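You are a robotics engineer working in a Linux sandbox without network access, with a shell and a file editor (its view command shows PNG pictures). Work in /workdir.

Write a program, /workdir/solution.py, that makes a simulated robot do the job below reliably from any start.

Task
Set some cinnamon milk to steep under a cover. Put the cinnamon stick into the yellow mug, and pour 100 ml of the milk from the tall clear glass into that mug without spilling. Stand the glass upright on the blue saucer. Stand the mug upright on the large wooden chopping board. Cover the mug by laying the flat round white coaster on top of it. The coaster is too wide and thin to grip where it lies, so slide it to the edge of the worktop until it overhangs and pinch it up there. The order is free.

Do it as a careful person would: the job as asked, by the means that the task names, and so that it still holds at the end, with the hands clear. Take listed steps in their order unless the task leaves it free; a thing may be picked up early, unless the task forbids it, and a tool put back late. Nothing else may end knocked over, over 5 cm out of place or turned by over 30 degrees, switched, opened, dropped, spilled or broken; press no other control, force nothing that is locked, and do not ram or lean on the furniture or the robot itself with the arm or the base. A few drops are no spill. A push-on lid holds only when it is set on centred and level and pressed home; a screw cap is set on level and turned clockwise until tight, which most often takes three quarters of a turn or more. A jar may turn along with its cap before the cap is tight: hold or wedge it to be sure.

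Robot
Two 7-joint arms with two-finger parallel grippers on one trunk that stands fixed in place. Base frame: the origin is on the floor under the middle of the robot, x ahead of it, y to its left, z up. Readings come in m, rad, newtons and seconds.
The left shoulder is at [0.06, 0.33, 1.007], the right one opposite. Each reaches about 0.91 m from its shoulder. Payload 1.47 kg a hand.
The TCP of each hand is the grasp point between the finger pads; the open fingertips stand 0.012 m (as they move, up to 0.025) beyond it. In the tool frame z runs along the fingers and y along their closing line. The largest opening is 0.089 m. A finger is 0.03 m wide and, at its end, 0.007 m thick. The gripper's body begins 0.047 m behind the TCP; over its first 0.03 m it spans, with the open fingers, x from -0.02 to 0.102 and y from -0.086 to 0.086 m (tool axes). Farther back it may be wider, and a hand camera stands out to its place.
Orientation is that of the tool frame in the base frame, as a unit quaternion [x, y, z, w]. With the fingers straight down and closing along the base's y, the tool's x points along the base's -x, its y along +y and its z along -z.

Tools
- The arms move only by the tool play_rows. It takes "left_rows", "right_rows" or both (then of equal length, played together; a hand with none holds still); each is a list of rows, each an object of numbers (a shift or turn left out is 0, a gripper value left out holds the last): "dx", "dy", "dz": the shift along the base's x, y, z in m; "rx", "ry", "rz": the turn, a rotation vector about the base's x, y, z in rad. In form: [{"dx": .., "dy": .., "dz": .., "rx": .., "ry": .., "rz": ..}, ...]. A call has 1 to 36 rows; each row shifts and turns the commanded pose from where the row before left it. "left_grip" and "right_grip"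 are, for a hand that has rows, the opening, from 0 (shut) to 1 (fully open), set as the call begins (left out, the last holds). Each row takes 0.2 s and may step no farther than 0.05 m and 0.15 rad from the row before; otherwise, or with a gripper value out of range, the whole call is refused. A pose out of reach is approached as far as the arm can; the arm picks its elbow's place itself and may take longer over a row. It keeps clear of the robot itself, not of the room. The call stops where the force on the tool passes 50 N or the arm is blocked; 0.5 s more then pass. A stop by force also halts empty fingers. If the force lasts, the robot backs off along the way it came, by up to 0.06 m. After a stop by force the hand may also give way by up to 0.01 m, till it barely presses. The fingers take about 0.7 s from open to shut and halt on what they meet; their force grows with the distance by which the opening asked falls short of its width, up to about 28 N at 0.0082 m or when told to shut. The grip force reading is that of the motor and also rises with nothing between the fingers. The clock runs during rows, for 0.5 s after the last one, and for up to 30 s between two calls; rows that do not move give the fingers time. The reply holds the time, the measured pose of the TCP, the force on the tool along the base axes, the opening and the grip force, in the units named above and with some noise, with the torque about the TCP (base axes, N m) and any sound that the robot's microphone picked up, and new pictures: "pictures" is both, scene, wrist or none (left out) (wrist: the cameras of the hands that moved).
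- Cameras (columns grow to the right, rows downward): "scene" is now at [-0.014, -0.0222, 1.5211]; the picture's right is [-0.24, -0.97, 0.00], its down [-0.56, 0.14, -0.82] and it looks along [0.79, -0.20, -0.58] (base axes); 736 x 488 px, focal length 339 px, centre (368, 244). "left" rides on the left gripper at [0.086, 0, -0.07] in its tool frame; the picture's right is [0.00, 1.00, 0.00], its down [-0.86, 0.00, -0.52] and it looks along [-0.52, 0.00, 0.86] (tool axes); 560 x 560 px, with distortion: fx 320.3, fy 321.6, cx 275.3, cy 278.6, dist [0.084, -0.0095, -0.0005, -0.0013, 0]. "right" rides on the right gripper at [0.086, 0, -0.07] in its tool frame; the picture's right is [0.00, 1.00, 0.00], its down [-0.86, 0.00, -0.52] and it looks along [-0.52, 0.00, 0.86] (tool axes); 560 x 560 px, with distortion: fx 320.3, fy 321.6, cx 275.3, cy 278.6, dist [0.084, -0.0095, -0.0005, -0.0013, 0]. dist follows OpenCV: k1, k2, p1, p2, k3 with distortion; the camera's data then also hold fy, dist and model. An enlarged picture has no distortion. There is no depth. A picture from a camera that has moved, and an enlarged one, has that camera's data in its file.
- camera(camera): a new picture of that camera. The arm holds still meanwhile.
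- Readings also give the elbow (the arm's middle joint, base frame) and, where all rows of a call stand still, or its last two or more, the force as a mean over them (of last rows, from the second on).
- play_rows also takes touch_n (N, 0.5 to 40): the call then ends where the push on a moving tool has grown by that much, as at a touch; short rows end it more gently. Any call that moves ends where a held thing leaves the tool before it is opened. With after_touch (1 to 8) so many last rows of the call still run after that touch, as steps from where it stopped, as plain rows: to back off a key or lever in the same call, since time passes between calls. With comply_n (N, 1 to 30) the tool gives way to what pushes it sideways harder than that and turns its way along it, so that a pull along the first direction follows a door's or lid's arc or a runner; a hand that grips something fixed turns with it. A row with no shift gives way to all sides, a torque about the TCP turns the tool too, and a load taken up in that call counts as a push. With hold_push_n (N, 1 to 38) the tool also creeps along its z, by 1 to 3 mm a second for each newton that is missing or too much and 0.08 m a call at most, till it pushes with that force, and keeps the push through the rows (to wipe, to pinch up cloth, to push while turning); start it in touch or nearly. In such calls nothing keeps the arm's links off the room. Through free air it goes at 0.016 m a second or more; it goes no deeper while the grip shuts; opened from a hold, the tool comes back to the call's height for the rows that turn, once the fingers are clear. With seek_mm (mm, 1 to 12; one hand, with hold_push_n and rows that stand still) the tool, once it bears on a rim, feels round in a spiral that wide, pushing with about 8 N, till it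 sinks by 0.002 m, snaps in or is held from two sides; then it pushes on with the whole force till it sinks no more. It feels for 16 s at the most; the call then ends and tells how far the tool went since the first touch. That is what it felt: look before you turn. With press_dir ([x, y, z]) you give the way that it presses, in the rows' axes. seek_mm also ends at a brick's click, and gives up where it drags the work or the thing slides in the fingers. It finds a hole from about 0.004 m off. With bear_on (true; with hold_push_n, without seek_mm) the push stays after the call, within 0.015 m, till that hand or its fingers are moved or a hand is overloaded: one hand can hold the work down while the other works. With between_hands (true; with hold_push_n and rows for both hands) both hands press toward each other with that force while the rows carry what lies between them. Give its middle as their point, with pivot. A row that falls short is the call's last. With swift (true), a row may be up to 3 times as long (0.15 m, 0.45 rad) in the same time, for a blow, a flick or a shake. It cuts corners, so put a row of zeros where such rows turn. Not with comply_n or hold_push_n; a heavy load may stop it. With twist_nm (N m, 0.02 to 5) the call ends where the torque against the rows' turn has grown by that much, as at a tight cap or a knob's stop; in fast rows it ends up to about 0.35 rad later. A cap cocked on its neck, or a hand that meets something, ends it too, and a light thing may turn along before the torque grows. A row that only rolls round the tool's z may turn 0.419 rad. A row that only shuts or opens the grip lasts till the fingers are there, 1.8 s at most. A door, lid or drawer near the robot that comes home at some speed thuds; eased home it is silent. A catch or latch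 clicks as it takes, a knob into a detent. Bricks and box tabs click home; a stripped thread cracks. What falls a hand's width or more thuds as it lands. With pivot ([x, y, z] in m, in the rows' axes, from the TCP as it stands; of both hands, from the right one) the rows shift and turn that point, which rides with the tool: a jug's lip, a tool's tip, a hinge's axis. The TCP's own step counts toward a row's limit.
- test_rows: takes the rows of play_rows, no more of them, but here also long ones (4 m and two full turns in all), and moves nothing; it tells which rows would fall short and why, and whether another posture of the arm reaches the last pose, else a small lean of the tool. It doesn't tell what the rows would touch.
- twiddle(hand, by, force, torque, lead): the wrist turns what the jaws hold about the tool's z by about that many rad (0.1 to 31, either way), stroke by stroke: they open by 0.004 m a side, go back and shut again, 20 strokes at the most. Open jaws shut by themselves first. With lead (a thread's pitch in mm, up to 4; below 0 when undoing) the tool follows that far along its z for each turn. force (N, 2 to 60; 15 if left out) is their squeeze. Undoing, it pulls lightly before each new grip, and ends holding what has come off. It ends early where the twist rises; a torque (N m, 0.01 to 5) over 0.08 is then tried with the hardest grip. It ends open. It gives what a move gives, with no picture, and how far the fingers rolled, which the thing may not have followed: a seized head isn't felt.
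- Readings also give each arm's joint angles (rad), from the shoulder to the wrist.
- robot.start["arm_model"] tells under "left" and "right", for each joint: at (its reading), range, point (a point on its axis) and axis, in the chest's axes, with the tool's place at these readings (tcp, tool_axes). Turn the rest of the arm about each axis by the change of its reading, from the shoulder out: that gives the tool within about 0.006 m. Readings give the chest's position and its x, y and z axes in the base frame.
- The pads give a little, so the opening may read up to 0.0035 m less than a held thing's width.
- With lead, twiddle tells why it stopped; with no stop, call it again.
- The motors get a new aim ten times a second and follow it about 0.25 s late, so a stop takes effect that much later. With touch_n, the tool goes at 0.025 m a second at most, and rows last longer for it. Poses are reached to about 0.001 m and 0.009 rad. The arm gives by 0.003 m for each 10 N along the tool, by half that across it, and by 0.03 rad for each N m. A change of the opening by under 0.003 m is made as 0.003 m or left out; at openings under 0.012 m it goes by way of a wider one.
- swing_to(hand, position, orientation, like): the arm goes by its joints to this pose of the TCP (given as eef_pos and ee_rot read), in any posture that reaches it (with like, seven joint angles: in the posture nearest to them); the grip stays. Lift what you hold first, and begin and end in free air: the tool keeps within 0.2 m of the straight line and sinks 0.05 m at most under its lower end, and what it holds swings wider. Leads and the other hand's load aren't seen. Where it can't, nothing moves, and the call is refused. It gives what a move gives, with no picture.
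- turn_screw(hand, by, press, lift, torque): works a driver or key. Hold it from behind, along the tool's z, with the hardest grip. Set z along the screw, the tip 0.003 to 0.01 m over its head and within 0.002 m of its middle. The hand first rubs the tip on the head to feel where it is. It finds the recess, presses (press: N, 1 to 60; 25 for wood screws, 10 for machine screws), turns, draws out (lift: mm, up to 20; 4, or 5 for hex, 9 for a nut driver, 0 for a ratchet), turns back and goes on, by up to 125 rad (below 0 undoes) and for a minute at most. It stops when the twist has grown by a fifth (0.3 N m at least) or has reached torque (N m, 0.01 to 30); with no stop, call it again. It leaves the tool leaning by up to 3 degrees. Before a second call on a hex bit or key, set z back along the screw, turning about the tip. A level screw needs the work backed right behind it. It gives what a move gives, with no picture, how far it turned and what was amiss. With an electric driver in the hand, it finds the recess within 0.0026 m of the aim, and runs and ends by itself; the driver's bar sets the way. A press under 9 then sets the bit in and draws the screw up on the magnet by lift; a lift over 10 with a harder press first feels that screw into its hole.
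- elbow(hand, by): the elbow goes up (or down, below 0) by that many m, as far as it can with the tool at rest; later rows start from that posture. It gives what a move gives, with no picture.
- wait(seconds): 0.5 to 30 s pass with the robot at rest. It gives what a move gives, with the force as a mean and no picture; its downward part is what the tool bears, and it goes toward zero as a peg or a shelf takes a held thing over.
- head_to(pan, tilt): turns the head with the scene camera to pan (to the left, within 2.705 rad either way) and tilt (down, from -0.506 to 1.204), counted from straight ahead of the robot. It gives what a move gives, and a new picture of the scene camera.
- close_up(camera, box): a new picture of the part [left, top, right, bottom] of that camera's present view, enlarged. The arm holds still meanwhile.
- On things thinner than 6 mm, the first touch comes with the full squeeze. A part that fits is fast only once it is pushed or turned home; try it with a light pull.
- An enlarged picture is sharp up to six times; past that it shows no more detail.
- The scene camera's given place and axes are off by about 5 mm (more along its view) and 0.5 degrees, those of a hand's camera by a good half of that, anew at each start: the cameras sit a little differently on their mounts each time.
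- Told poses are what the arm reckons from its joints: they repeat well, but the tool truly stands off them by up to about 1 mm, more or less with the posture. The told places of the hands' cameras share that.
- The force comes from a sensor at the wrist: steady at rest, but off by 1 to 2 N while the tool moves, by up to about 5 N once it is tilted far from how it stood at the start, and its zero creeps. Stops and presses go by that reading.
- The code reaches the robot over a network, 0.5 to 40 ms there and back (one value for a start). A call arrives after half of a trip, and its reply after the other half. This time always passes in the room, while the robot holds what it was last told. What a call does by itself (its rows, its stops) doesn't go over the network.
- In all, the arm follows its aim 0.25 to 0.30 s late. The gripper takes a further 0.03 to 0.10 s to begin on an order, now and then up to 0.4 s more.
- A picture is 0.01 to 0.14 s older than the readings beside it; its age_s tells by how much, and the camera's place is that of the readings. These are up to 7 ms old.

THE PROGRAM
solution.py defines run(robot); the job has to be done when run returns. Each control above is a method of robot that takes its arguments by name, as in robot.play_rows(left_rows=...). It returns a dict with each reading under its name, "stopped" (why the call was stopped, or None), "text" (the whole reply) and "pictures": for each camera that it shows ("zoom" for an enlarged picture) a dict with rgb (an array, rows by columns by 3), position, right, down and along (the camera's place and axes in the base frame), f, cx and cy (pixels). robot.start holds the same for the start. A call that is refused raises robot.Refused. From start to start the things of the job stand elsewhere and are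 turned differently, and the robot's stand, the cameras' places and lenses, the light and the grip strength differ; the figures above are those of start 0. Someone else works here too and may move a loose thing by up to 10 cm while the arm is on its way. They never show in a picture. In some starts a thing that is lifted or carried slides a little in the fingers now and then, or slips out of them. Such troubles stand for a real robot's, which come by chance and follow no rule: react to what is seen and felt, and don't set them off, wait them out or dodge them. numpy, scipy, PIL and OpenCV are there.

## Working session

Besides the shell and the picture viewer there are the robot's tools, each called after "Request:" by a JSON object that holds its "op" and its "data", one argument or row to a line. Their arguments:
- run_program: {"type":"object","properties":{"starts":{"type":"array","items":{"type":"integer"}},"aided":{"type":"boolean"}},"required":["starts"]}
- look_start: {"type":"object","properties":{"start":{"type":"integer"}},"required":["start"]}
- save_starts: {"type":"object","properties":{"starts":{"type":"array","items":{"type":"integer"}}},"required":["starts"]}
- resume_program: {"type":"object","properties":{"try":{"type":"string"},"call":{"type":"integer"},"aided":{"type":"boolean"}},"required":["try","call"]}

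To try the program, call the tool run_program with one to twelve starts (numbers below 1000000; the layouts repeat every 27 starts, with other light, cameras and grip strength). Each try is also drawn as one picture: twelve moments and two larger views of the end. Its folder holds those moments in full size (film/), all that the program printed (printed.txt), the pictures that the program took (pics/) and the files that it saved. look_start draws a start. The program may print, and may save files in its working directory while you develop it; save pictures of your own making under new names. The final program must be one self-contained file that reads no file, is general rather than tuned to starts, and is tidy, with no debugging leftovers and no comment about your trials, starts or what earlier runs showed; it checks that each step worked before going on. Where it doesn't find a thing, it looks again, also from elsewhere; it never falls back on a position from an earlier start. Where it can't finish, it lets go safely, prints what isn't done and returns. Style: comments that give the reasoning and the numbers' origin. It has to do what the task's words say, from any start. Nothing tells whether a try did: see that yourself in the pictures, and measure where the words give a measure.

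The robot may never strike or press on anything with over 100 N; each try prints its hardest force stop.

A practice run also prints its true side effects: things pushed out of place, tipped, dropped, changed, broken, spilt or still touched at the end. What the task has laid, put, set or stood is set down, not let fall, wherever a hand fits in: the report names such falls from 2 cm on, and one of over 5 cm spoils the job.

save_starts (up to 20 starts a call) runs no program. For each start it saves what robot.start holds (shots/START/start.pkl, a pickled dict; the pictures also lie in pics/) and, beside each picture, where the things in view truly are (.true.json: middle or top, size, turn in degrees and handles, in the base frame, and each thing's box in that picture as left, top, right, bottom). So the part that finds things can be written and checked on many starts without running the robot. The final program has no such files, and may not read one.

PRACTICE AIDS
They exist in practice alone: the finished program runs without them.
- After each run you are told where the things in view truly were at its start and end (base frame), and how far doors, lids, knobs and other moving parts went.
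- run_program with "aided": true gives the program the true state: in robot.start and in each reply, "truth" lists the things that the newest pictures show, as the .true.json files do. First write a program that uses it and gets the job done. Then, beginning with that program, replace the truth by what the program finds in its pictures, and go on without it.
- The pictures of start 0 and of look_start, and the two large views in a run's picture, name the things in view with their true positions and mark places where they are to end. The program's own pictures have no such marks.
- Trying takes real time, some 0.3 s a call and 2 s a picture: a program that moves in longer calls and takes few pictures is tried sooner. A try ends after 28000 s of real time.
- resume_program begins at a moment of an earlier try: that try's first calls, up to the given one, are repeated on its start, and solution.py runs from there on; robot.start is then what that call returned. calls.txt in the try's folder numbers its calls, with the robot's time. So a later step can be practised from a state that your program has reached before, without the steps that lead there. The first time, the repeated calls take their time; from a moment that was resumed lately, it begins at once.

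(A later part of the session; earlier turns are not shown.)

```bash
cd /workdir; cat src/d_moves.py
```

```text
# ---------------------------------------------------------------------------------------------
# The scene, and the ways in which each stage of the job can be done
# ---------------------------------------------------------------------------------------------

# "foot" is the middle of a thing's underside; "yaw" points along the stick or to the handle.
Thing = namedtuple("Thing", "foot yaw")

# A held thing's foot and axes in the tool frame, and its outline as spheres in its own axes.
Grip = namedtuple("Grip", "foot frame outline")

# Where a hand's swings begin and end: they may sink 0.05, and the glass is 0.14 tall.
HIGH = TOP + 0.25

# Side grips, as (pitch of the fingers, height of the TCP, how far it stops short of the axis, cost).
# Each is as low as the palm, 0.047 behind the TCP, allows: the more of a vessel stands above the
# pads, the further it can slide before it is lost, and the flatter the fingers, the more does.
SIDE_GRIPS = {"mug": ((9 * DEG, 0.046, 0.005, 0.0), (20 * DEG, 0.055, 0.008, 0.3),
                      (30 * DEG, 0.060, 0.008, 0.9), (45 * DEG, 0.070, 0.005, 2.5),
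                      (62 * DEG, 0.066, 0.005, 2.5)),
              "glass": ((20 * DEG, 0.070, 0.005, 0.0), (26 * DEG, 0.075, 0.007, 0.3))}
WIDTHS = {"mug": 0.080, "glass": 0.059, "stick": STICK_WIDTH, "coaster": COASTER_HEIGHT}
STAND_OFF = 0.085       # from here the open fingertips are 0.03 clear of the mug
CARRY = 0.035           # vessels are carried low, just over the board and saucer, in case they slip

STICK_OPENING = 0.036   # leaves 0.012 to either side of the stick
STICK_END = 0.014       # the stick is held this far from its end, so that the rest can hang down
FINGER_HALF = 0.015     # half the width of a finger

OVERHANG_DEPTH = 0.024  # the coaster's middle stays this far on the worktop: 0.042 overhangs
PINCH_OPENING = 0.04
PINCH_RADIUS = MUG_RADIUS + 0.005   # the lower fingertip has to stay outside the mug's rim

MOST_TILT = 88 * DEG    # the glass is all but empty there


def fan(middle, reach, step):
    """Angles to both sides of a middle one, each with a small cost for its distance from it."""
    count = int(round(reach / step))
    return [(middle + k * step, 0.15 * (k * step) ** 2) for k in range(-count, count + 1)]


def outline(name, yaw=0.0):
    """A thing's outline as spheres about its foot; yaw turns the mug's handle."""
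    if name == "mug":
        handle = [heading(yaw) * (HANDLE_REACH - 0.012) + UP * z for z in (0.025, 0.047, 0.069)]
        return np.vstack([spheres(circle(MUG_RADIUS, 0, 10), 0), spheres(handle, 0.012),
                          spheres(UP * MUG_HEIGHT / 2, MUG_RADIUS),
                          spheres(circle(MUG_RADIUS, MUG_HEIGHT, 10), 0)])
    if name == "glass":
        return np.vstack([spheres(circle(GLASS_FOOT_RADIUS, 0, 8), 0),
                          spheres(np.outer((0.03, 0.055, 0.08, 0.108), UP), (0.028, 0.029, 0.030, 0.031)),
                          spheres(circle(GLASS_RADIUS, GLASS_HEIGHT, 8), 0)])
    if name == "coaster":
        return spheres(circle(COASTER_RADIUS, 0, 14), 0)
    return spheres([(x, 0, STICK_HEIGHT / 2) for x in (-0.035, 0, 0.035)], STICK_HEIGHT / 2)


def grip_on(foot, axes, shape, place, frame):
    """The grip of a tool at (place, frame) on a thing at (foot, axes)."""
    return Grip((foot - place) @ frame, frame.T @ axes, shape)


def slip(before, after):
    """How far a held thing has slid and turned between two grips."""
    return np.linalg.norm([after.foot - before.foot, turn_between(before.frame, after.frame)], axis=1)


def carrying(grip, foot, axes, width, touch=()):
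    """The leg that brings a held thing to a foot and axes."""
    frame = axes @ grip.frame.T
    load = spheres(grip.outline[:, :3] @ grip.frame.T + grip.foot, grip.outline[:, 3])
    return Leg(foot - frame @ grip.foot, frame, width, load, touch)


class Scene:
    """What is known of the worktop and the things on it."""

    def __init__(self, facing, edge):
        self.facing, self.edge = facing, edge       # the front edge: its inward bearing and distance
        self.inward, self.leftward = heading(facing), heading(facing + np.pi / 2)
        self.things = {}
        self.spiced = False         # whether the stick has been seen in the mug

    def spice(self):
        self.spiced = True
        self.things.pop("stick", None)

    def covered(self):
        return "coaster" in self.things and self.things["coaster"].foot[2] > TOP + MUG_HEIGHT / 2

    def depth(self, point):
        """How far a point lies behind the front edge."""
        return float(np.dot(point, self.inward)) - self.edge

    def overhang(self, along):
        """The coaster's foot when it overhangs, at a place along the edge."""
        return self.inward * (self.edge + OVERHANG_DEPTH) + self.leftward * along + UP * TOP

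    def on_board(self, point, margin):
        """Whether a point lies over the board, at least a margin from its edges."""
        if "board" not in self.things:
            return False
        foot, yaw = self.things["board"]
        offset = np.abs((point - foot) @ turn(UP * yaw))[:2]
        return bool(np.all(offset < np.array(BOARD_SIZE) / 2 - margin))

    def ground(self, name, point):
        """The height at which a thing rests if its middle is over a point."""
        for upper, lower, reach, rise in (("coaster", "mug", MUG_RADIUS, MUG_HEIGHT),
                                          ("glass", "saucer", 0.03, SAUCER_WELL)):
            if name == upper and lower in self.things and flat(point - self.things[lower].foot) < reach:
                return self.things[lower].foot[2] + rise
        return TOP + BOARD_HEIGHT * (name != "board" and self.on_board(point, 0.0))

    def free_spots(self, name, around):
        """Level, free places for a vessel near a point, as (foot, cost)."""
        others = [prism for other, prism in self.obstacles().items()
                  if other in self.things and other not in (name, "board")]
        spots = []
        for offset in np.vstack([np.zeros(3), circle(0.04, 0, 6), circle(0.09, 0, 8), circle(0.16, 0, 8)]):
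            point = at_height(around + offset, TOP)
            if self.depth(point) > 0.06 and gaps(others, point[None, None], 0.0).min() > MUG_RADIUS + 0.01:
                if self.on_board(point, MUG_RADIUS):
                    spots.append((point + UP * BOARD_HEIGHT, 10 * flat(offset)))
                elif not self.on_board(point, -MUG_RADIUS - 0.01):
                    spots.append((point, 10 * flat(offset)))
        return spots[:8]

    def slab(self, near, far, high):
        middle = self.inward * (self.edge + (near + far) / 2)
        return Prism(middle[0], middle[1], self.facing, (far - near) / 2, 2.0, 0.0, 0.0, high)

    def obstacles(self):
        # Whatever stands behind the job's things is kept clear of as one block, and so is the
        # far side of the aisle, which is 0.97 wide.
        behind = max([0.3] + [self.depth(thing.foot) for name, thing in self.things.items()
                              if name != "board"]) + 0.09
        found = {"worktop": self.slab(0.0, 2.0, TOP), "behind": self.slab(behind, 2.0, TOP + 0.12),
                 "aisle": self.slab(-2.0, -0.9, 2.5)}
        for name, (foot, yaw) in self.things.items():
            x, y, z = foot
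            if name == "board":
                found[name] = Prism(x, y, yaw, BOARD_SIZE[0] / 2, BOARD_SIZE[1] / 2, 0, z, z + BOARD_HEIGHT)
            elif name == "stick":
                found[name] = Prism(x, y, yaw, STICK_LENGTH / 2, STICK_WIDTH / 2, 0, z, z + STICK_HEIGHT)
            else:
                radius, height = {"mug": (MUG_RADIUS, MUG_HEIGHT), "glass": (GLASS_RADIUS, GLASS_HEIGHT),
                                  "saucer": (SAUCER_RADIUS, SAUCER_HEIGHT),
                                  "coaster": (COASTER_RADIUS, COASTER_HEIGHT)}[name]
                found[name] = post(foot, radius, z, z + height)
            if name == "mug":
                x, y, _ = foot + heading(yaw) * (HANDLE_REACH - 0.02)
                found["handle"] = Prism(x, y, yaw, 0.013, 0.0, 0.007, z + HANDLE_LOW, z + HANDLE_HIGH)
        return found


class Moves:
    """Stages for the planner. Each lists its options, given the hand and the choices so far."""

    def __init__(self, scene, arms):
        self.scene, self.arms = scene, arms

    def outward(self, hand, point):
        """The bearing from a shoulder to a point, along which the arm reaches best."""
        return bearing(point - self.arms[hand].shoulder)

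    def overhead(self, hand, place, frame, width, **extras):
        """The leg to high over a place, drawn in to where the wrist is at most 0.58 from the shoulder."""
        wrist = at_height(place, HIGH) - 0.25 * frame[:, 2] - self.arms[hand].shoulder
        excess = max(0.0, flat(wrist) - np.sqrt(0.58 ** 2 - wrist[2] ** 2))
        return Leg(at_height(place, HIGH) - heading(bearing(wrist)) * min(excess, 0.2), frame, width, **extras)

    def look_out(self, point, hand, choice):
        """High over the worktop, where the camera looks steeply at a point or as near to it as can be."""
        options = []
        for aside in (0.0, 0.12, -0.12, 0.3, -0.3, 0.5, -0.5):
            aim = at_height(point, HIGH + 0.02) + self.scene.leftward * aside
            for azimuth, cost in fan(self.outward(hand, aim), 30 * DEG, 30 * DEG):
                leg = Leg(aim - heading(azimuth) * 0.17, tool_frame(azimuth, 35 * DEG), OPEN)
                options.append(Option([leg], cost + 10 * abs(aside), {}))
        return options

    def routes(self, start, end):
        """Ways for a held thing's foot, as (three waypoints, cost): low, round either side, or over."""
        low, middle = max(TOP + CARRY, end[2] + 0.017), (start + end) / 2
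        if flat(end - start) < 0.025:
            return [([at_height(point, max(start[2], end[2] + 0.01)) for point in (start, middle, end)], 0.0)]
        # The way round the front stays over the worktop, so that what slips does not go to the floor.
        front = middle - self.scene.inward * np.clip(self.scene.depth(middle) - 0.05, 0.0, 0.13)
        return [([at_height(point, z) for point in (start, via, end)], cost) for via, z, cost in (
            (middle, low, 0.0), (front, low, 0.25), (middle + 0.09 * self.scene.inward, low, 0.3),
            (middle, TOP + GLASS_HEIGHT + 0.03, 1.2))]

    def carry(self, name, choice, waypoints, azimuth):
        """Legs that take the held thing, upright, through waypoints and round to an azimuth."""
        gone = (("all", name),) + ((("all", "handle"),) if name == "mug" else ())
        swept = (azimuth - choice["azimuth"] + np.pi) % (2 * np.pi) - np.pi
        return [carrying(choice["grip"], point, turn(UP * (choice["azimuth"] + share * swept)),
                         choice["width"], gone + ((("load", "worktop"), ("load", "board"), ("load", "saucer"))
                                                  if share == 0 else ()))
                for point, share in zip(waypoints, (0, 0.5, 1))]

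    # ----- the mug and the glass -----

    def side_pose(self, name, choice):
        """The tool's pose when it grips a vessel."""
        place = (self.scene.things[name].foot + UP * choice["height"]
                 - heading(choice["azimuth"]) * choice["short"])
        return place, tool_frame(choice["azimuth"], choice["pitch"])

    def reach_vessel(self, name, hand, choice):
        """From high up to a place before the vessel from which the hand's camera sees all of it."""
        options = []
        for azimuth, cost in fan(self.outward(hand, self.scene.things[name].foot), 75 * DEG, 15 * DEG):
            for pitch, height, short, grip_cost in SIDE_GRIPS[name]:
                settled = {"azimuth": azimuth, "pitch": pitch, "height": height, "short": short}
                place, frame = self.side_pose(name, settled)
                near = place - heading(azimuth) * STAND_OFF + UP * 0.04
                options.append(Option([self.overhead(hand, near, frame, OPEN), Leg(near, frame, OPEN)],
                                      cost + grip_cost, settled))
        return options

    def take_vessel(self, name, hand, choice):
        """Level with the grip, then straight in, so that the pads slide along the round wall."""
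        foot, yaw = self.scene.things[name]
        azimuth = choice["azimuth"]
        place, frame = self.side_pose(name, choice)
        grip = grip_on(foot, turn(UP * azimuth), outline(name, yaw - azimuth), place, frame)
        legs = [Leg(place - heading(azimuth) * STAND_OFF, frame, OPEN),
                Leg(place, frame, OPEN, touch=(("all", name),))]
        return [Option(legs, 0.0, {"grip": grip, "foot": foot, "width": WIDTHS[name],
                                   "handle": yaw - azimuth})]

    def put_vessel(self, name, spots, hand, choice):
        """Carry a vessel to one of the spots, given as (foot, cost), and stand it there."""
        options = []
        for spot, spot_cost in spots:
            for azimuth, cost in fan(self.outward(hand, spot), 60 * DEG, 20 * DEG) + [(choice["azimuth"], 0.0)]:
                for waypoints, route_cost in self.routes(choice["foot"], spot):
                    legs = self.carry(name, choice, waypoints, azimuth)
                    legs.append(carrying(choice["grip"], spot, turn(UP * azimuth), choice["width"],
                                         legs[0].touch))
                    options.append(Option(legs, spot_cost + cost + route_cost,
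                                          {"azimuth": azimuth, "foot": spot, "leg": legs[-1]}))
        return options

    def leave_vessel(self, name, hand, choice):
        """Straight back with open fingers, then up."""
        leg = choice["leg"]
        back = leg.place - heading(choice["azimuth"]) * STAND_OFF
        gone = (("all", name), ("all", "handle")) if name == "mug" else (("all", name),)
        return [Option([Leg(back, leg.frame, OPEN, touch=gone),
                        self.overhead(hand, back, leg.frame, OPEN, touch=gone)], 0.0, {})]

    def board_spots(self):
        """Places on the board, with the mug's wall at least 0.065 from its edges."""
        foot, yaw = self.scene.things["board"]
        spots = [foot + UP * BOARD_HEIGHT + heading(yaw) * along + heading(yaw + np.pi / 2) * across
                 for along in (-0.10, -0.06, 0.06, 0.10) for across in (-0.05, 0.0, 0.05)]
        # Everything else is brought to the mug, so it should be near the arm that reaches the
        # glass; with its fingers steeply down, as for the stick, an arm works well out to 0.65.
        glass = self.scene.things["glass"].foot
        shoulder = min((arm.shoulder for arm in self.arms.values()),
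                       key=lambda point: flat(point - glass) + 2 * flat(point - foot))
        costs = [8 * max(0.0, flat(spot - shoulder) - 0.65) + 2 * flat(spot - foot) for spot in spots]
        return sorted(zip(spots, costs), key=lambda pair: pair[1])[:3]

    def saucer_spots(self):
        return [(self.scene.things["saucer"].foot + UP * SAUCER_WELL, 0.0)]

    # ----- pouring -----

    def tipped(self, choice, tilt):
        """The leg that holds the glass at a tilt, with its lip over the mug and its wall off the rim."""
        mug = self.scene.things["mug"].foot
        toward = heading(choice["azimuth"] + choice["slant"])
        slope = tilt + np.arctan2(GLASS_RADIUS - GLASS_FOOT_RADIUS, GLASS_HEIGHT)
        # The wall keeps 0.012 from the rim, more while the glass is still upright. The lip ends
        # 0.008 short of the mug's axis, since the stream leaves it with some speed.
        gap, lip = np.interp(tilt, (0, 30 * DEG), (0.025, 0.012)), -0.008
        rise = min(0.075, (gap + (lip + MUG_RADIUS) * np.cos(slope)) / np.sin(slope))
        if slope < np.pi / 4:
            lip = min(lip, (rise * np.sin(slope) - gap) / np.cos(slope) - MUG_RADIUS)
        axes = turn(np.cross(UP, toward) * tilt) @ turn(UP * choice["azimuth"])
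        foot = (mug + toward * lip + UP * (MUG_HEIGHT + rise)
                - axes @ (heading(choice["slant"]) * GLASS_RADIUS + UP * GLASS_HEIGHT))
        return carrying(choice["grip"], foot, axes, choice["width"], (("all", "glass"), ("load", "mug")))

    def bring_glass(self, hand, choice):
        """Carry the glass to the mug's side.

        It will be tipped slantwise: straight sideways the palm would bear on the mug's rim, and
        straight ahead the wrist would have to climb high over it.
        """
        options = []
        for azimuth, cost in fan(self.outward(hand, self.scene.things["mug"].foot), 60 * DEG, 20 * DEG):
            for slant, slant_cost in ((45, 0.0), (-45, 0.0), (28, 0.2), (-28, 0.2), (58, 0.2), (-58, 0.2)):
                settled = {**choice, "azimuth": azimuth, "slant": slant * DEG}
                stance = self.tipped(settled, 0.0)
                settled["foot"] = foot = stance.place + stance.frame @ choice["grip"].foot
                for waypoints, route_cost in self.routes(choice["foot"], foot - UP * 0.017):
                    legs = self.carry("glass", choice, waypoints, azimuth)
                    legs.append(stance._replace(touch=legs[-1].touch))
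                    options.append(Option(legs, cost + slant_cost + route_cost, settled))
        return options

    def tip_glass(self, hand, choice):
        """All the way over and back."""
        tilts = (15 * DEG, 30 * DEG, 50 * DEG, 70 * DEG, MOST_TILT, 60 * DEG, 30 * DEG, 0.0)
        return [Option([self.tipped(choice, tilt) for tilt in tilts], 0.0, {})]

    # ----- the stick -----

    def stick_pose(self, choice):
        """The tool's pose with the lowest corner of its pads on the worktop beside the stick."""
        corner = self.scene.things["stick"].foot - heading(choice["azimuth"]) * (STICK_LENGTH / 2 - STICK_END)
        place = corner + tool_frame(choice["azimuth"], choice["pitch"]) @ (FINGER_HALF, 0, -fingertip(STICK_WIDTH))
        return place, tool_frame(choice["azimuth"], choice["pitch"], choice["roll"])

    def reach_stick(self, hand, choice):
        """The fingers slope along the stick, over one of its ends."""
        options = []
        for end in (0.0, np.pi):
            for pitch, cost in ((42, 0.0), (52, 0.1), (62, 0.3), (75, 0.6), (87, 0.8)):
                for roll in (0.0, np.pi):
                    settled = {"azimuth": self.scene.things["stick"].yaw + end, "pitch": pitch * DEG, "roll": roll}
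                    place, frame = self.stick_pose(settled)
                    near = place + UP * 0.06 - heading(settled["azimuth"]) * 0.02
                    options.append(Option([self.overhead(hand, near, frame, STICK_OPENING),
                                           Leg(near, frame, STICK_OPENING)], cost + 0.05 * roll, settled))
        return options

    def take_stick(self, hand, choice):
        foot, yaw = self.scene.things["stick"]
        azimuth = yaw if np.cos(yaw - choice["azimuth"]) > 0 else yaw + np.pi
        place, frame = self.stick_pose({**choice, "azimuth": azimuth})
        grip = grip_on(foot, turn(UP * azimuth), outline("stick"), place, frame)
        touch = (("all", "stick"), ("fingers", "worktop"), ("fingers", "board"), ("load", "worktop"),
                 ("load", "board"))
        lifted = foot + UP * 0.04
        legs = [Leg(place + UP * 0.025, frame, STICK_OPENING), Leg(place, frame, STICK_OPENING, touch=touch),
                carrying(grip, lifted, turn(UP * azimuth), STICK_WIDTH, touch)]
        raised = self.overhead(hand, place, frame, STICK_WIDTH, load=legs[-1].load, touch=touch)
        return [Option(legs + [raised], 0.0, {"grip": grip, "azimuth": azimuth})]

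    def stick_in_mug(self, choice):
        """Legs to over the mug and into it, with the hand rolled over so that the stick hangs down."""
        grip, pitch = choice["grip"], choice["drop pitch"]
        frame = tool_frame(choice["drop azimuth"], pitch, choice["roll"] + np.pi)
        axes = frame @ grip.frame
        held = grip.foot + grip.frame @ (STICK_END - STICK_LENGTH / 2, 0, 0)
        # The held end goes 0.02 past the mug's axis and the free end to 0.005 over its floor,
        # unless the fingers' lower edge would then come within 0.007 of the near rim.
        past, rim = 0.02, np.sqrt(MUG_INNER ** 2 - 0.021 ** 2)
        clear = MUG_HEIGHT + (2 * FINGER_HALF + 0.007 - (past + rim) * np.sin(pitch)) / np.cos(pitch)
        height = max(MUG_FLOOR + 0.005 - axes[2, 0] * (STICK_LENGTH - STICK_END), clear)
        point = self.scene.things["mug"].foot + heading(choice["drop azimuth"]) * past + UP * height
        foot = point + frame @ (grip.foot - held)
        gone = (("all", "stick"),)
        return [carrying(grip, foot + UP * 0.11, axes, STICK_WIDTH, gone),
                carrying(grip, foot, axes, STICK_WIDTH, gone + (("fingers", "mug"), ("load", "mug"),
                                                                ("load", "board")))]

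    def bring_stick(self, hand, choice):
        options = []
        for azimuth, cost in fan(self.outward(hand, self.scene.things["mug"].foot), 150 * DEG, 30 * DEG):
            for pitch, pitch_cost in ((72, 0.0), (62, 0.1), (52, 0.3), (40, 0.5), (30, 0.7)):
                # The stick has to hang within 28 degrees of upright to fit the mug's bore.
                if 88 * DEG < pitch * DEG + choice["pitch"] < 118 * DEG:
                    settled = {**choice, "drop azimuth": azimuth, "drop pitch": pitch * DEG}
                    over = self.stick_in_mug(settled)[0]
                    turned = self.overhead(hand, over.place, over.frame, STICK_WIDTH, load=over.load, touch=over.touch)
                    options.append(Option([turned, over], 0.2 * cost + pitch_cost, settled))
        return options

    def put_stick(self, hand, choice):
        over, inside = self.stick_in_mug(choice)
        out = Leg(inside.place + UP * 0.07, inside.frame, 0.02, touch=inside.touch)
        return [Option([over, inside, out, self.overhead(hand, out.place, out.frame, 0.02)], 0.0, {})]

    # ----- the coaster -----

    def reach_coaster(self, hand, choice):
        """Shut fingers over the coaster's middle."""
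        foot, options = self.scene.things["coaster"].foot, []
        for azimuth, cost in fan(self.outward(hand, foot), 80 * DEG, 40 * DEG):
            for pitch, pitch_cost in ((90, 0.0), (70, 0.3), (50, 0.6)):
                frame = tool_frame(azimuth, pitch * DEG)
                near = foot + UP * 0.15 - heading(azimuth) * 0.09 * np.cos(pitch * DEG)
                options.append(Option([self.overhead(hand, near, frame, 0.0), Leg(near, frame, 0.0)],
                                      cost + pitch_cost, {"frame": frame}))
        return options

    def slide_coaster(self, ends, hand, choice):
        """Press on its middle and draw it to one of the ends, given as (place along the edge, cost)."""
        foot, frame, options = self.scene.things["coaster"].foot, choice["frame"], []
        lowest = frame @ (-FINGER_HALF if frame[2, 0] > 0.05 else 0.0, 0, fingertip(0.0))
        place = foot + UP * COASTER_HEIGHT - lowest
        grip = grip_on(foot, np.eye(3), outline("coaster"), place, frame)
        touch = (("all", "coaster"), ("fingers", "worktop"), ("load", "worktop"))
        if foot[2] > TOP:
            touch += (("fingers", "board"), ("load", "board"))
        for along, cost in ends:
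            end = self.scene.overhang(along)
            drawn = carrying(grip, end, np.eye(3), 0.0, touch)
            options.append(Option([Leg(place + UP * 0.015, frame, 0.0), Leg(place, frame, 0.0, touch=touch), drawn,
                                   Leg(drawn.place + UP * 0.03, frame, 0.0, touch=touch),
                                   self.overhead(hand, drawn.place, frame, 0.0)], cost, {"foot": end}))
        return options

    def pinch_pose(self, choice):
        frame = tool_frame(choice["azimuth"], 0.0, choice["roll"])
        place = (self.scene.things["coaster"].foot + UP * COASTER_HEIGHT / 2
                 - frame[:, 2] * (PINCH_RADIUS + fingertip(COASTER_HEIGHT)))
        return place, frame

    def reach_overhang(self, hand, choice):
        """Level fingers, one over the other, before the overhang and high enough to look at it."""
        options = []
        # A coaster that lies askew on the mug is pinched again, from wherever it stands out.
        for azimuth, cost in (fan(self.outward(hand, self.scene.things["mug"].foot), 90 * DEG, 15 * DEG)
                              if self.scene.covered() else fan(self.scene.facing, 30 * DEG, 10 * DEG)):
            for roll in (-np.pi / 2, np.pi / 2):
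                settled = {"azimuth": azimuth, "roll": roll}
                place, frame = self.pinch_pose(settled)
                near = place - frame[:, 2] * 0.04 + UP * 0.10
                options.append(Option([self.overhead(hand, near, frame, PINCH_OPENING),
                                       Leg(near, frame, PINCH_OPENING)], cost, settled))
        return options

    def pinch_coaster(self, hand, choice):
        foot = self.scene.things["coaster"].foot
        place, frame = self.pinch_pose(choice)
        axes = turn(UP * choice["azimuth"])
        grip = grip_on(foot, axes, outline("coaster"), place, frame)
        touch = (("all", "coaster"), ("load", "worktop"), ("load", "mug"))
        # The hand goes up and a little back, to take the lower knuckle round the edge.
        lifted = foot - frame[:, 2] * 0.01 + UP * 0.09
        legs = [Leg(place - frame[:, 2] * 0.04, frame, PINCH_OPENING),
                Leg(place, frame, PINCH_OPENING, touch=touch), carrying(grip, lifted, axes, COASTER_HEIGHT, touch)]
        return [Option(legs, 0.0, {"grip": grip, "foot": lifted})]

    def bring_coaster(self, hand, choice):
        """To just before the mug, and high enough for the camera to see its rim."""
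        rim, options = self.scene.things["mug"].foot + UP * MUG_HEIGHT, []
        for azimuth, cost in fan(self.outward(hand, rim), 75 * DEG, 15 * DEG):
            for rise, rise_cost in ((0.075, 0.0), (0.04, 0.3), (0.11, 0.3)):
                before = rim - heading(azimuth) * 0.05 + UP * rise
                start = at_height(choice["foot"], before[2])
                legs = self.carry("coaster", {**choice, "width": COASTER_HEIGHT},
                                  (start, (start + before) / 2, before), azimuth)
                options.append(Option(legs, cost + rise_cost, {"azimuth": azimuth}))
        return options

    def lay_coaster(self, hand, choice):
        """Down onto the rim, then straight back from under it, and up."""
        rim, axes = self.scene.things["mug"].foot + UP * MUG_HEIGHT, turn(UP * choice["azimuth"])
        touch = (("all", "coaster"), ("load", "mug"), ("fingers", "mug"), ("fingers", "handle"))
        over, laid = (carrying(choice["grip"], rim + UP * rise, axes, COASTER_HEIGHT, touch)
                      for rise in (0.025, 0.0))
        back = laid.place - laid.frame[:, 2] * 0.06
        # The lower finger passes close over the handle, so it had better not lie beneath.
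        beneath = np.cos(self.scene.things["mug"].yaw - choice["azimuth"]) < -np.cos(30 * DEG)
        return [] if beneath else [Option([over, laid, Leg(back, laid.frame, 0.025, touch=touch),
                                           self.overhead(hand, back, laid.frame, 0.025, touch=touch)], 0.0, {})]


def parked(arm, hand, scene):
    """A folded posture, 66 degrees to the side: out of the head's view, yet clear of the aisle."""
    side = 1 if hand == "left" else -1
    return np.array([arm.sense * (scene.facing + side * 66 * DEG), -0.3, 0.0, 1.8, 0.0, 1.45, 0.0])


def robot_obstacles(arms, hand, other_joints):
    """The robot's own stand, head and arm bases, and the other arm where it rests."""
    found = {"stand": Prism(0.0, 0.0, 0.0, 0.22, 0.45, 0.0, 0.0, 0.76),
             "neck": post((-0.05, 0.0), 0.06, 0.7, 1.6), "head": post((-0.02, 0.0), 0.11, 1.38, 1.65)}
    for name, arm in arms.items():
        found[name + " base"] = post(arm.shoulder, 0.075 if name == hand else 0.11, 0.7, 1.08)
        if name != hand:
            place, _, points, _ = arm.forward(other_joints[None])
            for label, point in (("elbow", points[0, 3]), ("wrist", points[0, 5]), ("hand", place[0])):
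                found["other " + label] = post(point, 0.12, point[2] - 0.12, point[2] + 0.12)
    return found
```

```bash
cd /workdir; cat src/e1_view.py src/e2_find.py
```

```text
# ---------------------------------------------------------------------------------------------
# Pictures
# ---------------------------------------------------------------------------------------------

class View:
    """A picture with its camera's place and lens; the shift corrects the place, in camera axes."""

    def __init__(self, picture, shift=(0.0, 0.0, 0.0)):
        self.rgb = picture["rgb"].astype(np.float32)
        self.axes = np.array([picture["right"], picture["down"], picture["along"]], float)
        self.position = np.array(picture["position"], float) + shift @ self.axes
        self.focal = np.array([picture["f"], picture.get("fy", picture["f"])], float)
        self.centre = np.array([picture["cx"], picture["cy"]], float)
        self.distortion = picture.get("dist", (0.0,) * 5)
        self.clear = np.pad(np.ones(np.subtract(self.rgb.shape[:2], 6), np.float32), 3)
        self.error = 0.006, 0.01        # of the camera's place and axes, as told for the head's

    def project(self, points):
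        """Pixel places of points; those beside or behind the camera land outside the picture."""
        local = (points - self.position) @ self.axes.T
        x, y = np.moveaxis(np.clip(local[..., :2] / np.maximum(local[..., 2:], 1e-6), -1.7, 1.7), -1, 0)
        k1, k2, p1, p2, k3 = self.distortion
        r = x * x + y * y
        gain = 1 + r * (k1 + r * (k2 + r * k3))
        return self.centre + self.focal * np.stack([x * gain + 2 * p1 * x * y + p2 * (r + 2 * x * x),
                                                    y * gain + 2 * p2 * x * y + p1 * (r + 2 * y * y)], -1)

    def sample(self, image, pixels):
        """Values of an image at a one- or two-dimensional array of pixel places."""
        # The camera's data count from the picture's corner, OpenCV from the first pixel's middle.
        places = (pixels - 0.5).astype(np.float32).reshape(-1, pixels.shape[-2], 2)
        values = cv2.remap(image, places, None, cv2.INTER_LINEAR, borderMode=cv2.BORDER_REPLICATE)
        return values.reshape(pixels.shape[:-1] + image.shape[2:])

    def shows(self, pixels):
        return self.sample(self.clear, pixels) > 0.5

    def silhouette(self, points):
        """The pixels that a convex body with these points would cover."""
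        hull = cv2.convexHull(np.round(self.project(points)).astype(np.int32))
        return cv2.fillConvexPoly(np.zeros_like(self.clear), hull, 1.0)


class Patch:
    """A level grid of points, onto which pictures are laid as if seen from straight above."""

    def __init__(self, middle, yaw, half_sizes, cell):
        self.middle, self.yaw, self.cell = at_height(middle, 0.0), yaw, cell
        along, across = (np.arange(-int(half / cell), int(half / cell) + 1) * cell for half in half_sizes)
        self.points = (self.middle + along[:, None, None] * heading(yaw)
                       + across[None, :, None] * heading(yaw + np.pi / 2))

    def seen_in(self, view, z):
        """The picture on this grid at a height, and which cells the picture covers."""
        pixels = view.project(self.points + UP * z)
        # Where a cell spans several pixels, they are averaged first.
        span = self.cell * view.focal[0] / np.linalg.norm(self.middle + UP * z - view.position)
        return view.sample(blurred(view.rgb, max(0.5, 0.4 * span)), pixels), view.shows(pixels)


def blurred(image, sigma):
    return cv2.GaussianBlur(image, (0, 0), sigma)


def ramp(values, low, high):
    return np.clip((values - low) / (high - low), 0, 1)


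# Colours are compared as logarithms of ratios, which the light's strength does not change.
# The 12 added to each keeps the grain of dark parts from counting as colour.

def lightness(rgb):
    return np.log(rgb.mean(-1) + 12)


def yellowness(rgb):
    """Up to 0.1 for the worktop, about 0.2 for the board, and 0.3 to 1.5 for the mug."""
    return np.maximum(np.log((np.minimum(rgb[..., 0], rgb[..., 1]) + 12) / (rgb[..., 2] + 12)), 0)


def warmth(rgb):
    """Up to 0.18 for the worktop, 0.15 more for the board, about 1 for the stick, -1 for the saucer."""
    return np.log((rgb[..., 0] + 12) / (rgb[..., 2] + 12))


def is_light(rgb):
    """Half as bright as the worktop or more; the worktop is the brightest tenth of any picture."""
    grey = rgb.mean(-1)
    return grey > 0.5 * max(np.percentile(grey, 90), 150)


def is_brown(rgb):
    """Red over green over blue, unlike the mug (red equals green) and crimson (blue over green)."""
    return (np.log((rgb[..., 0] + 12) / (rgb[..., 1] + 12)) > 0.25) & (yellowness(rgb) > 0.2)


def edges(channel, covered, faintest):
    """Slopes down and across an image, scaled so that any edge well above the grain has length one."""
    slopes = np.stack(np.gradient(blurred(channel, 0.8)), -1) * covered[..., None]
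    squares = (slopes ** 2).sum(-1)
    grain = max(faintest, 2 * np.sqrt(np.median(squares[covered]))) if covered.any() else faintest
    return (slopes / np.sqrt(squares + grain ** 2)[..., None]).astype(np.float32)


# ---------------------------------------------------------------------------------------------
# Finding things that stand or lie on the worktop
# ---------------------------------------------------------------------------------------------

def correlate(image, kernel):
    return cv2.filter2D(image.astype(np.float32), -1, kernel.astype(np.float32),
                        borderType=cv2.BORDER_CONSTANT)


def polar_grid(radius, cell):
    steps = np.arange(-int(radius / cell) - 4, int(radius / cell) + 5) * cell
    return np.hypot(steps[:, None], steps), np.arctan2(steps, steps[:, None])


def ring_match(slopes, covered, radius, cell, rising=False, arc=None):
    """For each cell, how well edges run round it at a radius: 1 is perfect, 0 is chance.

    With "rising" the channel has to grow outward there; otherwise any step or line counts.
    "arc" limits the match to the half that faces that direction.
    """
    distance, angle = polar_grid(radius, cell)
    weight = np.exp(-0.5 * ((distance - radius) / max(cell, 0.001)) ** 2)
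    if arc is not None:
        weight *= np.cos(angle - arc) > 0
    weight /= weight.sum()
    a, b = slopes[..., 0], slopes[..., 1]
    if not rising:
        a, b, angle = a * a - b * b, 2 * a * b, 2 * angle
    match = correlate(a, weight * np.cos(angle)) + correlate(b, weight * np.sin(angle))
    # A ring that is partly out of view is judged by the rest, if that is most of it.
    return match / np.maximum(correlate(covered, weight), 0.6)


def band_mean(image, covered, inner, outer, cell):
    """For each cell, the image's mean between two radii round it."""
    distance, _ = polar_grid(outer, cell)
    band = (distance >= inner) & (distance <= outer)
    band = band / band.sum()
    return correlate(image * covered, band) / np.maximum(correlate(covered, band), 0.4)


def saucer_match(view, patch, z):
    rgb, covered = patch.seen_in(view, z + SAUCER_HEIGHT - 0.001)
    rim = ring_match(edges(warmth(rgb), covered, 0.06), covered, SAUCER_RADIUS, patch.cell, rising=True)
    return rim * ramp(band_mean(warmth(rgb) < -0.35, covered, 0.04, 0.06, patch.cell), 0.15, 0.4)


def saucer_glimpse(view, patch, z):
    """For when the hand hides its rim: the disc that takes in all that is blue and nothing white."""
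    rgb, covered = patch.seen_in(view, z + SAUCER_HEIGHT - 0.004)
    blue = covered & (warmth(rgb) < -0.3)
    white = covered & is_light(rgb) & (warmth(rgb) > -0.1)
    disc = polar_grid(SAUCER_RADIUS, patch.cell)[0] < SAUCER_RADIUS
    return correlate(1.0 * blue - white, disc) / max(blue.sum(), 0.1 * disc.sum())


def mug_match(view, patch, z):
    """The mug is white inside, so its rim is a yellow ring whichever way one looks at it."""
    rgb, covered = patch.seen_in(view, z + MUG_HEIGHT)
    yellow, cell = yellowness(rgb), patch.cell
    inner = ring_match(edges(yellow, covered, 0.03), covered, MUG_INNER, cell, rising=True)
    excess = (band_mean(yellow, covered, MUG_INNER, MUG_INNER + 0.004, cell)
              - band_mean(yellow, covered, 0, MUG_INNER - 0.005, cell))
    return inner * ramp(excess, 0.04, 0.16)


def coaster_match(view, patch, z):
    """White on white, the coaster shows only by the thin shade beyond the edge of its top."""
    rgb, covered = patch.seen_in(view, z + COASTER_HEIGHT)
    slopes = edges(-lightness(rgb), covered, 0.003)
    edge, within = (0.7 * ring_match(slopes, covered, radius, patch.cell)
                    + 0.3 * ring_match(slopes, covered, radius, patch.cell, rising=True)
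                    for radius in (COASTER_RADIUS, COASTER_RADIUS - 0.008))
    pale = (np.abs(warmth(rgb)) < 0.3) & is_light(rgb)
    return (edge - np.maximum(within, 0)) * ramp(band_mean(pale, covered, 0, 0.06, patch.cell), 0.45, 0.7)


def glass_match(view, patch, z):
    """The clear glass shows by the colourless ring of its rim and by the near half of its foot."""
    rgb, covered = patch.seen_in(view, z + GLASS_HEIGHT)
    rim = ring_match(edges(lightness(rgb), covered, 0.004), covered, GLASS_BORE[1], patch.cell)
    rim *= ramp(band_mean(yellowness(rgb) > 0.4, covered, 0.027, 0.036, patch.cell), 0.6, 0.3)
    rgb, covered = patch.seen_in(view, z + 0.001)
    foot = ring_match(edges(lightness(rgb), covered, 0.004), covered, GLASS_BORE[0], patch.cell,
                      arc=bearing(view.position - patch.middle) - patch.yaw)
    return 0.7 * rim + 0.3 * foot


def peak(match, patch):
    """The place and value of a map's highest point, between the cells."""
    row, column = np.unravel_index(np.argmax(match), match.shape)
    around = np.s_[max(row - 2, 0):row + 3, max(column - 2, 0):column + 3]
    weight = np.maximum(match[around] - 0.8 * match[row, column], 0) + 1e-9
    return np.average(patch.points[around], axis=(0, 1), weights=weight), float(match[row, column])


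# Each finder returns the best candidate as (place, yaw, score). "handicap" is taken off the score
# in each cell: much where the thing cannot be, a little away from where it was last seen.

def find_round(match, view, patch, z, handicap, _):
    place, score = peak(match(view, patch, z) - handicap, patch)
    return place, 0.0, score


def find_mug(view, patch, z, handicap, known_yaw):
    """The handle is where its line shows yellow outside the body, or else hidden by the body."""
    place, score = peak(mug_match(view, patch, z) - handicap, patch)
    foot, yaws = at_height(place, z), np.arange(-180, 180, 2) * DEG
    yellow = blurred(np.minimum(view.rgb[..., 0], view.rgb[..., 1]) - view.rgb[..., 2], 0.7)
    full = np.median(view.sample(yellow, view.project(foot + circle(MUG_INNER + 0.002, MUG_HEIGHT, 40))))
    body = view.silhouette(foot + np.vstack([circle(MUG_RADIUS + 0.002, MUG_HEIGHT, 20),
                                             circle(MUG_RADIUS - 0.002, 0.0, 20)]))
    pixels = view.project(foot + np.array([[heading(yaw) * reach + UP * height
                                            for reach, height in HANDLE_LINE] for yaw in yaws]))
    votes = (ramp(view.sample(yellow, pixels), 0.55 * full, 0.95 * full + 1) - 0.4) * view.shows(pixels)
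    votes = (votes * (1 - view.sample(body, pixels))).sum(1)
    if known_yaw is not None:
        votes += 0.3 * np.exp(5 * (np.cos(yaws - known_yaw) - 1))
    votes = sum(np.roll(votes, step) for step in range(-3, 4))
    return place, float(yaws[np.argmax(votes)]), score


def find_stick(view, patch, z, handicap, _):
    """A brown streak of the right size on light ground, darker than the board's grain."""
    rgb, covered = patch.seen_in(view, z + STICK_HEIGHT * 0.6)
    count, labels, boxes, _ = cv2.connectedComponentsWithStats((is_brown(rgb) & covered).astype(np.uint8))
    light, level, best = is_light(rgb), lightness(rgb), (patch.middle, 0.0, 0.0)
    for label in range(1, count):
        if 0.4 < boxes[label, cv2.CC_STAT_AREA] * patch.cell ** 2 / (STICK_LENGTH * STICK_WIDTH) < 2.2:
            blob = labels == label
            points = patch.points[blob]
            axes = np.linalg.svd(points - points.mean(0), full_matrices=False)[2]
            low, high = (points @ axes.T).min(0), (points @ axes.T).max(0)
            fringe = (cv2.dilate(blob.astype(np.uint8), np.ones((13, 13))) > 0) & ~blob
            score = (ramp(abs(high[0] - low[0] - STICK_LENGTH), 0.018, 0.006) * ramp(high[1] - low[1], 0.03, 0.02)
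                     * ramp(level[fringe].mean() - level[blob].mean(), 0.2, 0.4)
                     * light[fringe].mean() - handicap[blob].mean())
            if score > best[2]:
                best = (low + high) / 2 @ axes, bearing(axes[0]), float(score)
    return best


def find_board(view, patch, z, handicap, known_yaw):
    """The rectangle that takes in all the light wood and none of the white top, even if part is hidden."""
    rgb, covered = patch.seen_in(view, z + BOARD_HEIGHT * 0.7)
    warm = warmth(rgb)
    light = covered & is_light(rgb) & (warm > -0.15)
    if light.sum() < 50:
        return patch.middle, 0.0, 0.0
    # The least warm of the light cells tell the worktop's tint under this light and camera.
    excess = warm - min(np.percentile(warm[light], 20), 0.18)
    kinds = (2 * ramp(excess, 0.05, 0.12) - 1) * light * (excess < 0.5)
    distance, angle = polar_grid(np.hypot(*BOARD_SIZE) / 2, patch.cell)
    # Three tenths of the board have to be in view for a full score.
    enough = max(np.maximum(kinds, 0).sum(), 0.3 * np.prod(BOARD_SIZE) / patch.cell ** 2)

    def best_at(yaw):
        spans = distance * np.abs([np.cos(angle + patch.yaw - yaw), np.sin(angle + patch.yaw - yaw)])
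        inside = np.prod([ramp(size / 2 - span, -patch.cell / 2, patch.cell / 2)
                          for size, span in zip(BOARD_SIZE, spans)], axis=0)
        place, score = peak(correlate(kinds, inside) / enough - handicap, patch)
        turned = 0.0 if known_yaw is None else abs(np.sin(yaw - known_yaw))
        return place, yaw, score - 0.3 * turned

    best = max(map(best_at, (known_yaw or 0.0) + np.arange(-90, 90, 10) * DEG), key=lambda found: found[2])
    return max(map(best_at, best[1] + np.arange(-6, 7) * DEG), key=lambda found: found[2])


# For each thing: its finder, the cell to work in, its height, the least move that a part of it can
# tell, and the least score that is believed, halfway between its own and that of other things.
Finder = namedtuple("Finder", "find cell height slack least")
FINDERS = {"board": Finder(find_board, 0.005, BOARD_HEIGHT, 0.04, 0.5),
           "saucer": Finder(partial(find_round, saucer_match), 0.0015, SAUCER_HEIGHT, 0.0, 0.3),
           "mug": Finder(find_mug, 0.0012, MUG_HEIGHT, 0.0, 0.4),
           "glass": Finder(partial(find_round, glass_match), 0.0012, GLASS_HEIGHT, 0.0, 0.5),
           "coaster": Finder(partial(find_round, coaster_match), 0.0012, COASTER_HEIGHT, 0.0, 0.33),
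           "stick": Finder(find_stick, 0.0012, STICK_HEIGHT, 0.0, 0.5)}
SAUCER_GLIMPSE = Finder(partial(find_round, saucer_glimpse), 0.002, SAUCER_HEIGHT, 0.008, 0.5)


def stick_shows_in(view, mug):
    """Whether a square centimetre of brown is seen through the mug's mouth."""
    patch = Patch(mug, 0.0, (MUG_INNER, MUG_INNER), 0.001)
    rgb, covered = patch.seen_in(view, mug[2] + MUG_HEIGHT)
    within = np.linalg.norm(patch.points - patch.middle, axis=-1) < MUG_INNER - 0.003
    return (is_brown(rgb) & covered & within).sum() * patch.cell ** 2 > 0.0001


def front_edge(view, z, patch, facings):
    """The longest straight line with light behind it and dark before it: (facing, distance, length)."""
    rgb, covered = patch.seen_in(view, z)
    slopes = edges(lightness(rgb), covered, 0.15)
    strong = (slopes ** 2).sum(-1) > 0.1
    slopes, points = slopes[strong] @ turn(UP * patch.yaw)[:2, :2].T, patch.points[strong]
    best = (0.0, 0.0, 0.0)
    for facing in facings:
        votes = np.maximum(slopes @ heading(facing)[:2], 0) ** 6
        distances = points @ heading(facing)
        sums, bins = np.histogram(distances, np.arange(0.2, 0.9, patch.cell), weights=votes)
        sums = np.convolve(sums, (0.25, 0.5, 0.25), "same")
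        near = np.abs(distances - bins[np.argmax(sums)] - patch.cell / 2) < 2.5 * patch.cell
        if sums.max() * patch.cell > best[2]:
            best = facing, float(np.average(distances[near], weights=votes[near])), sums.max() * patch.cell
    return best
```

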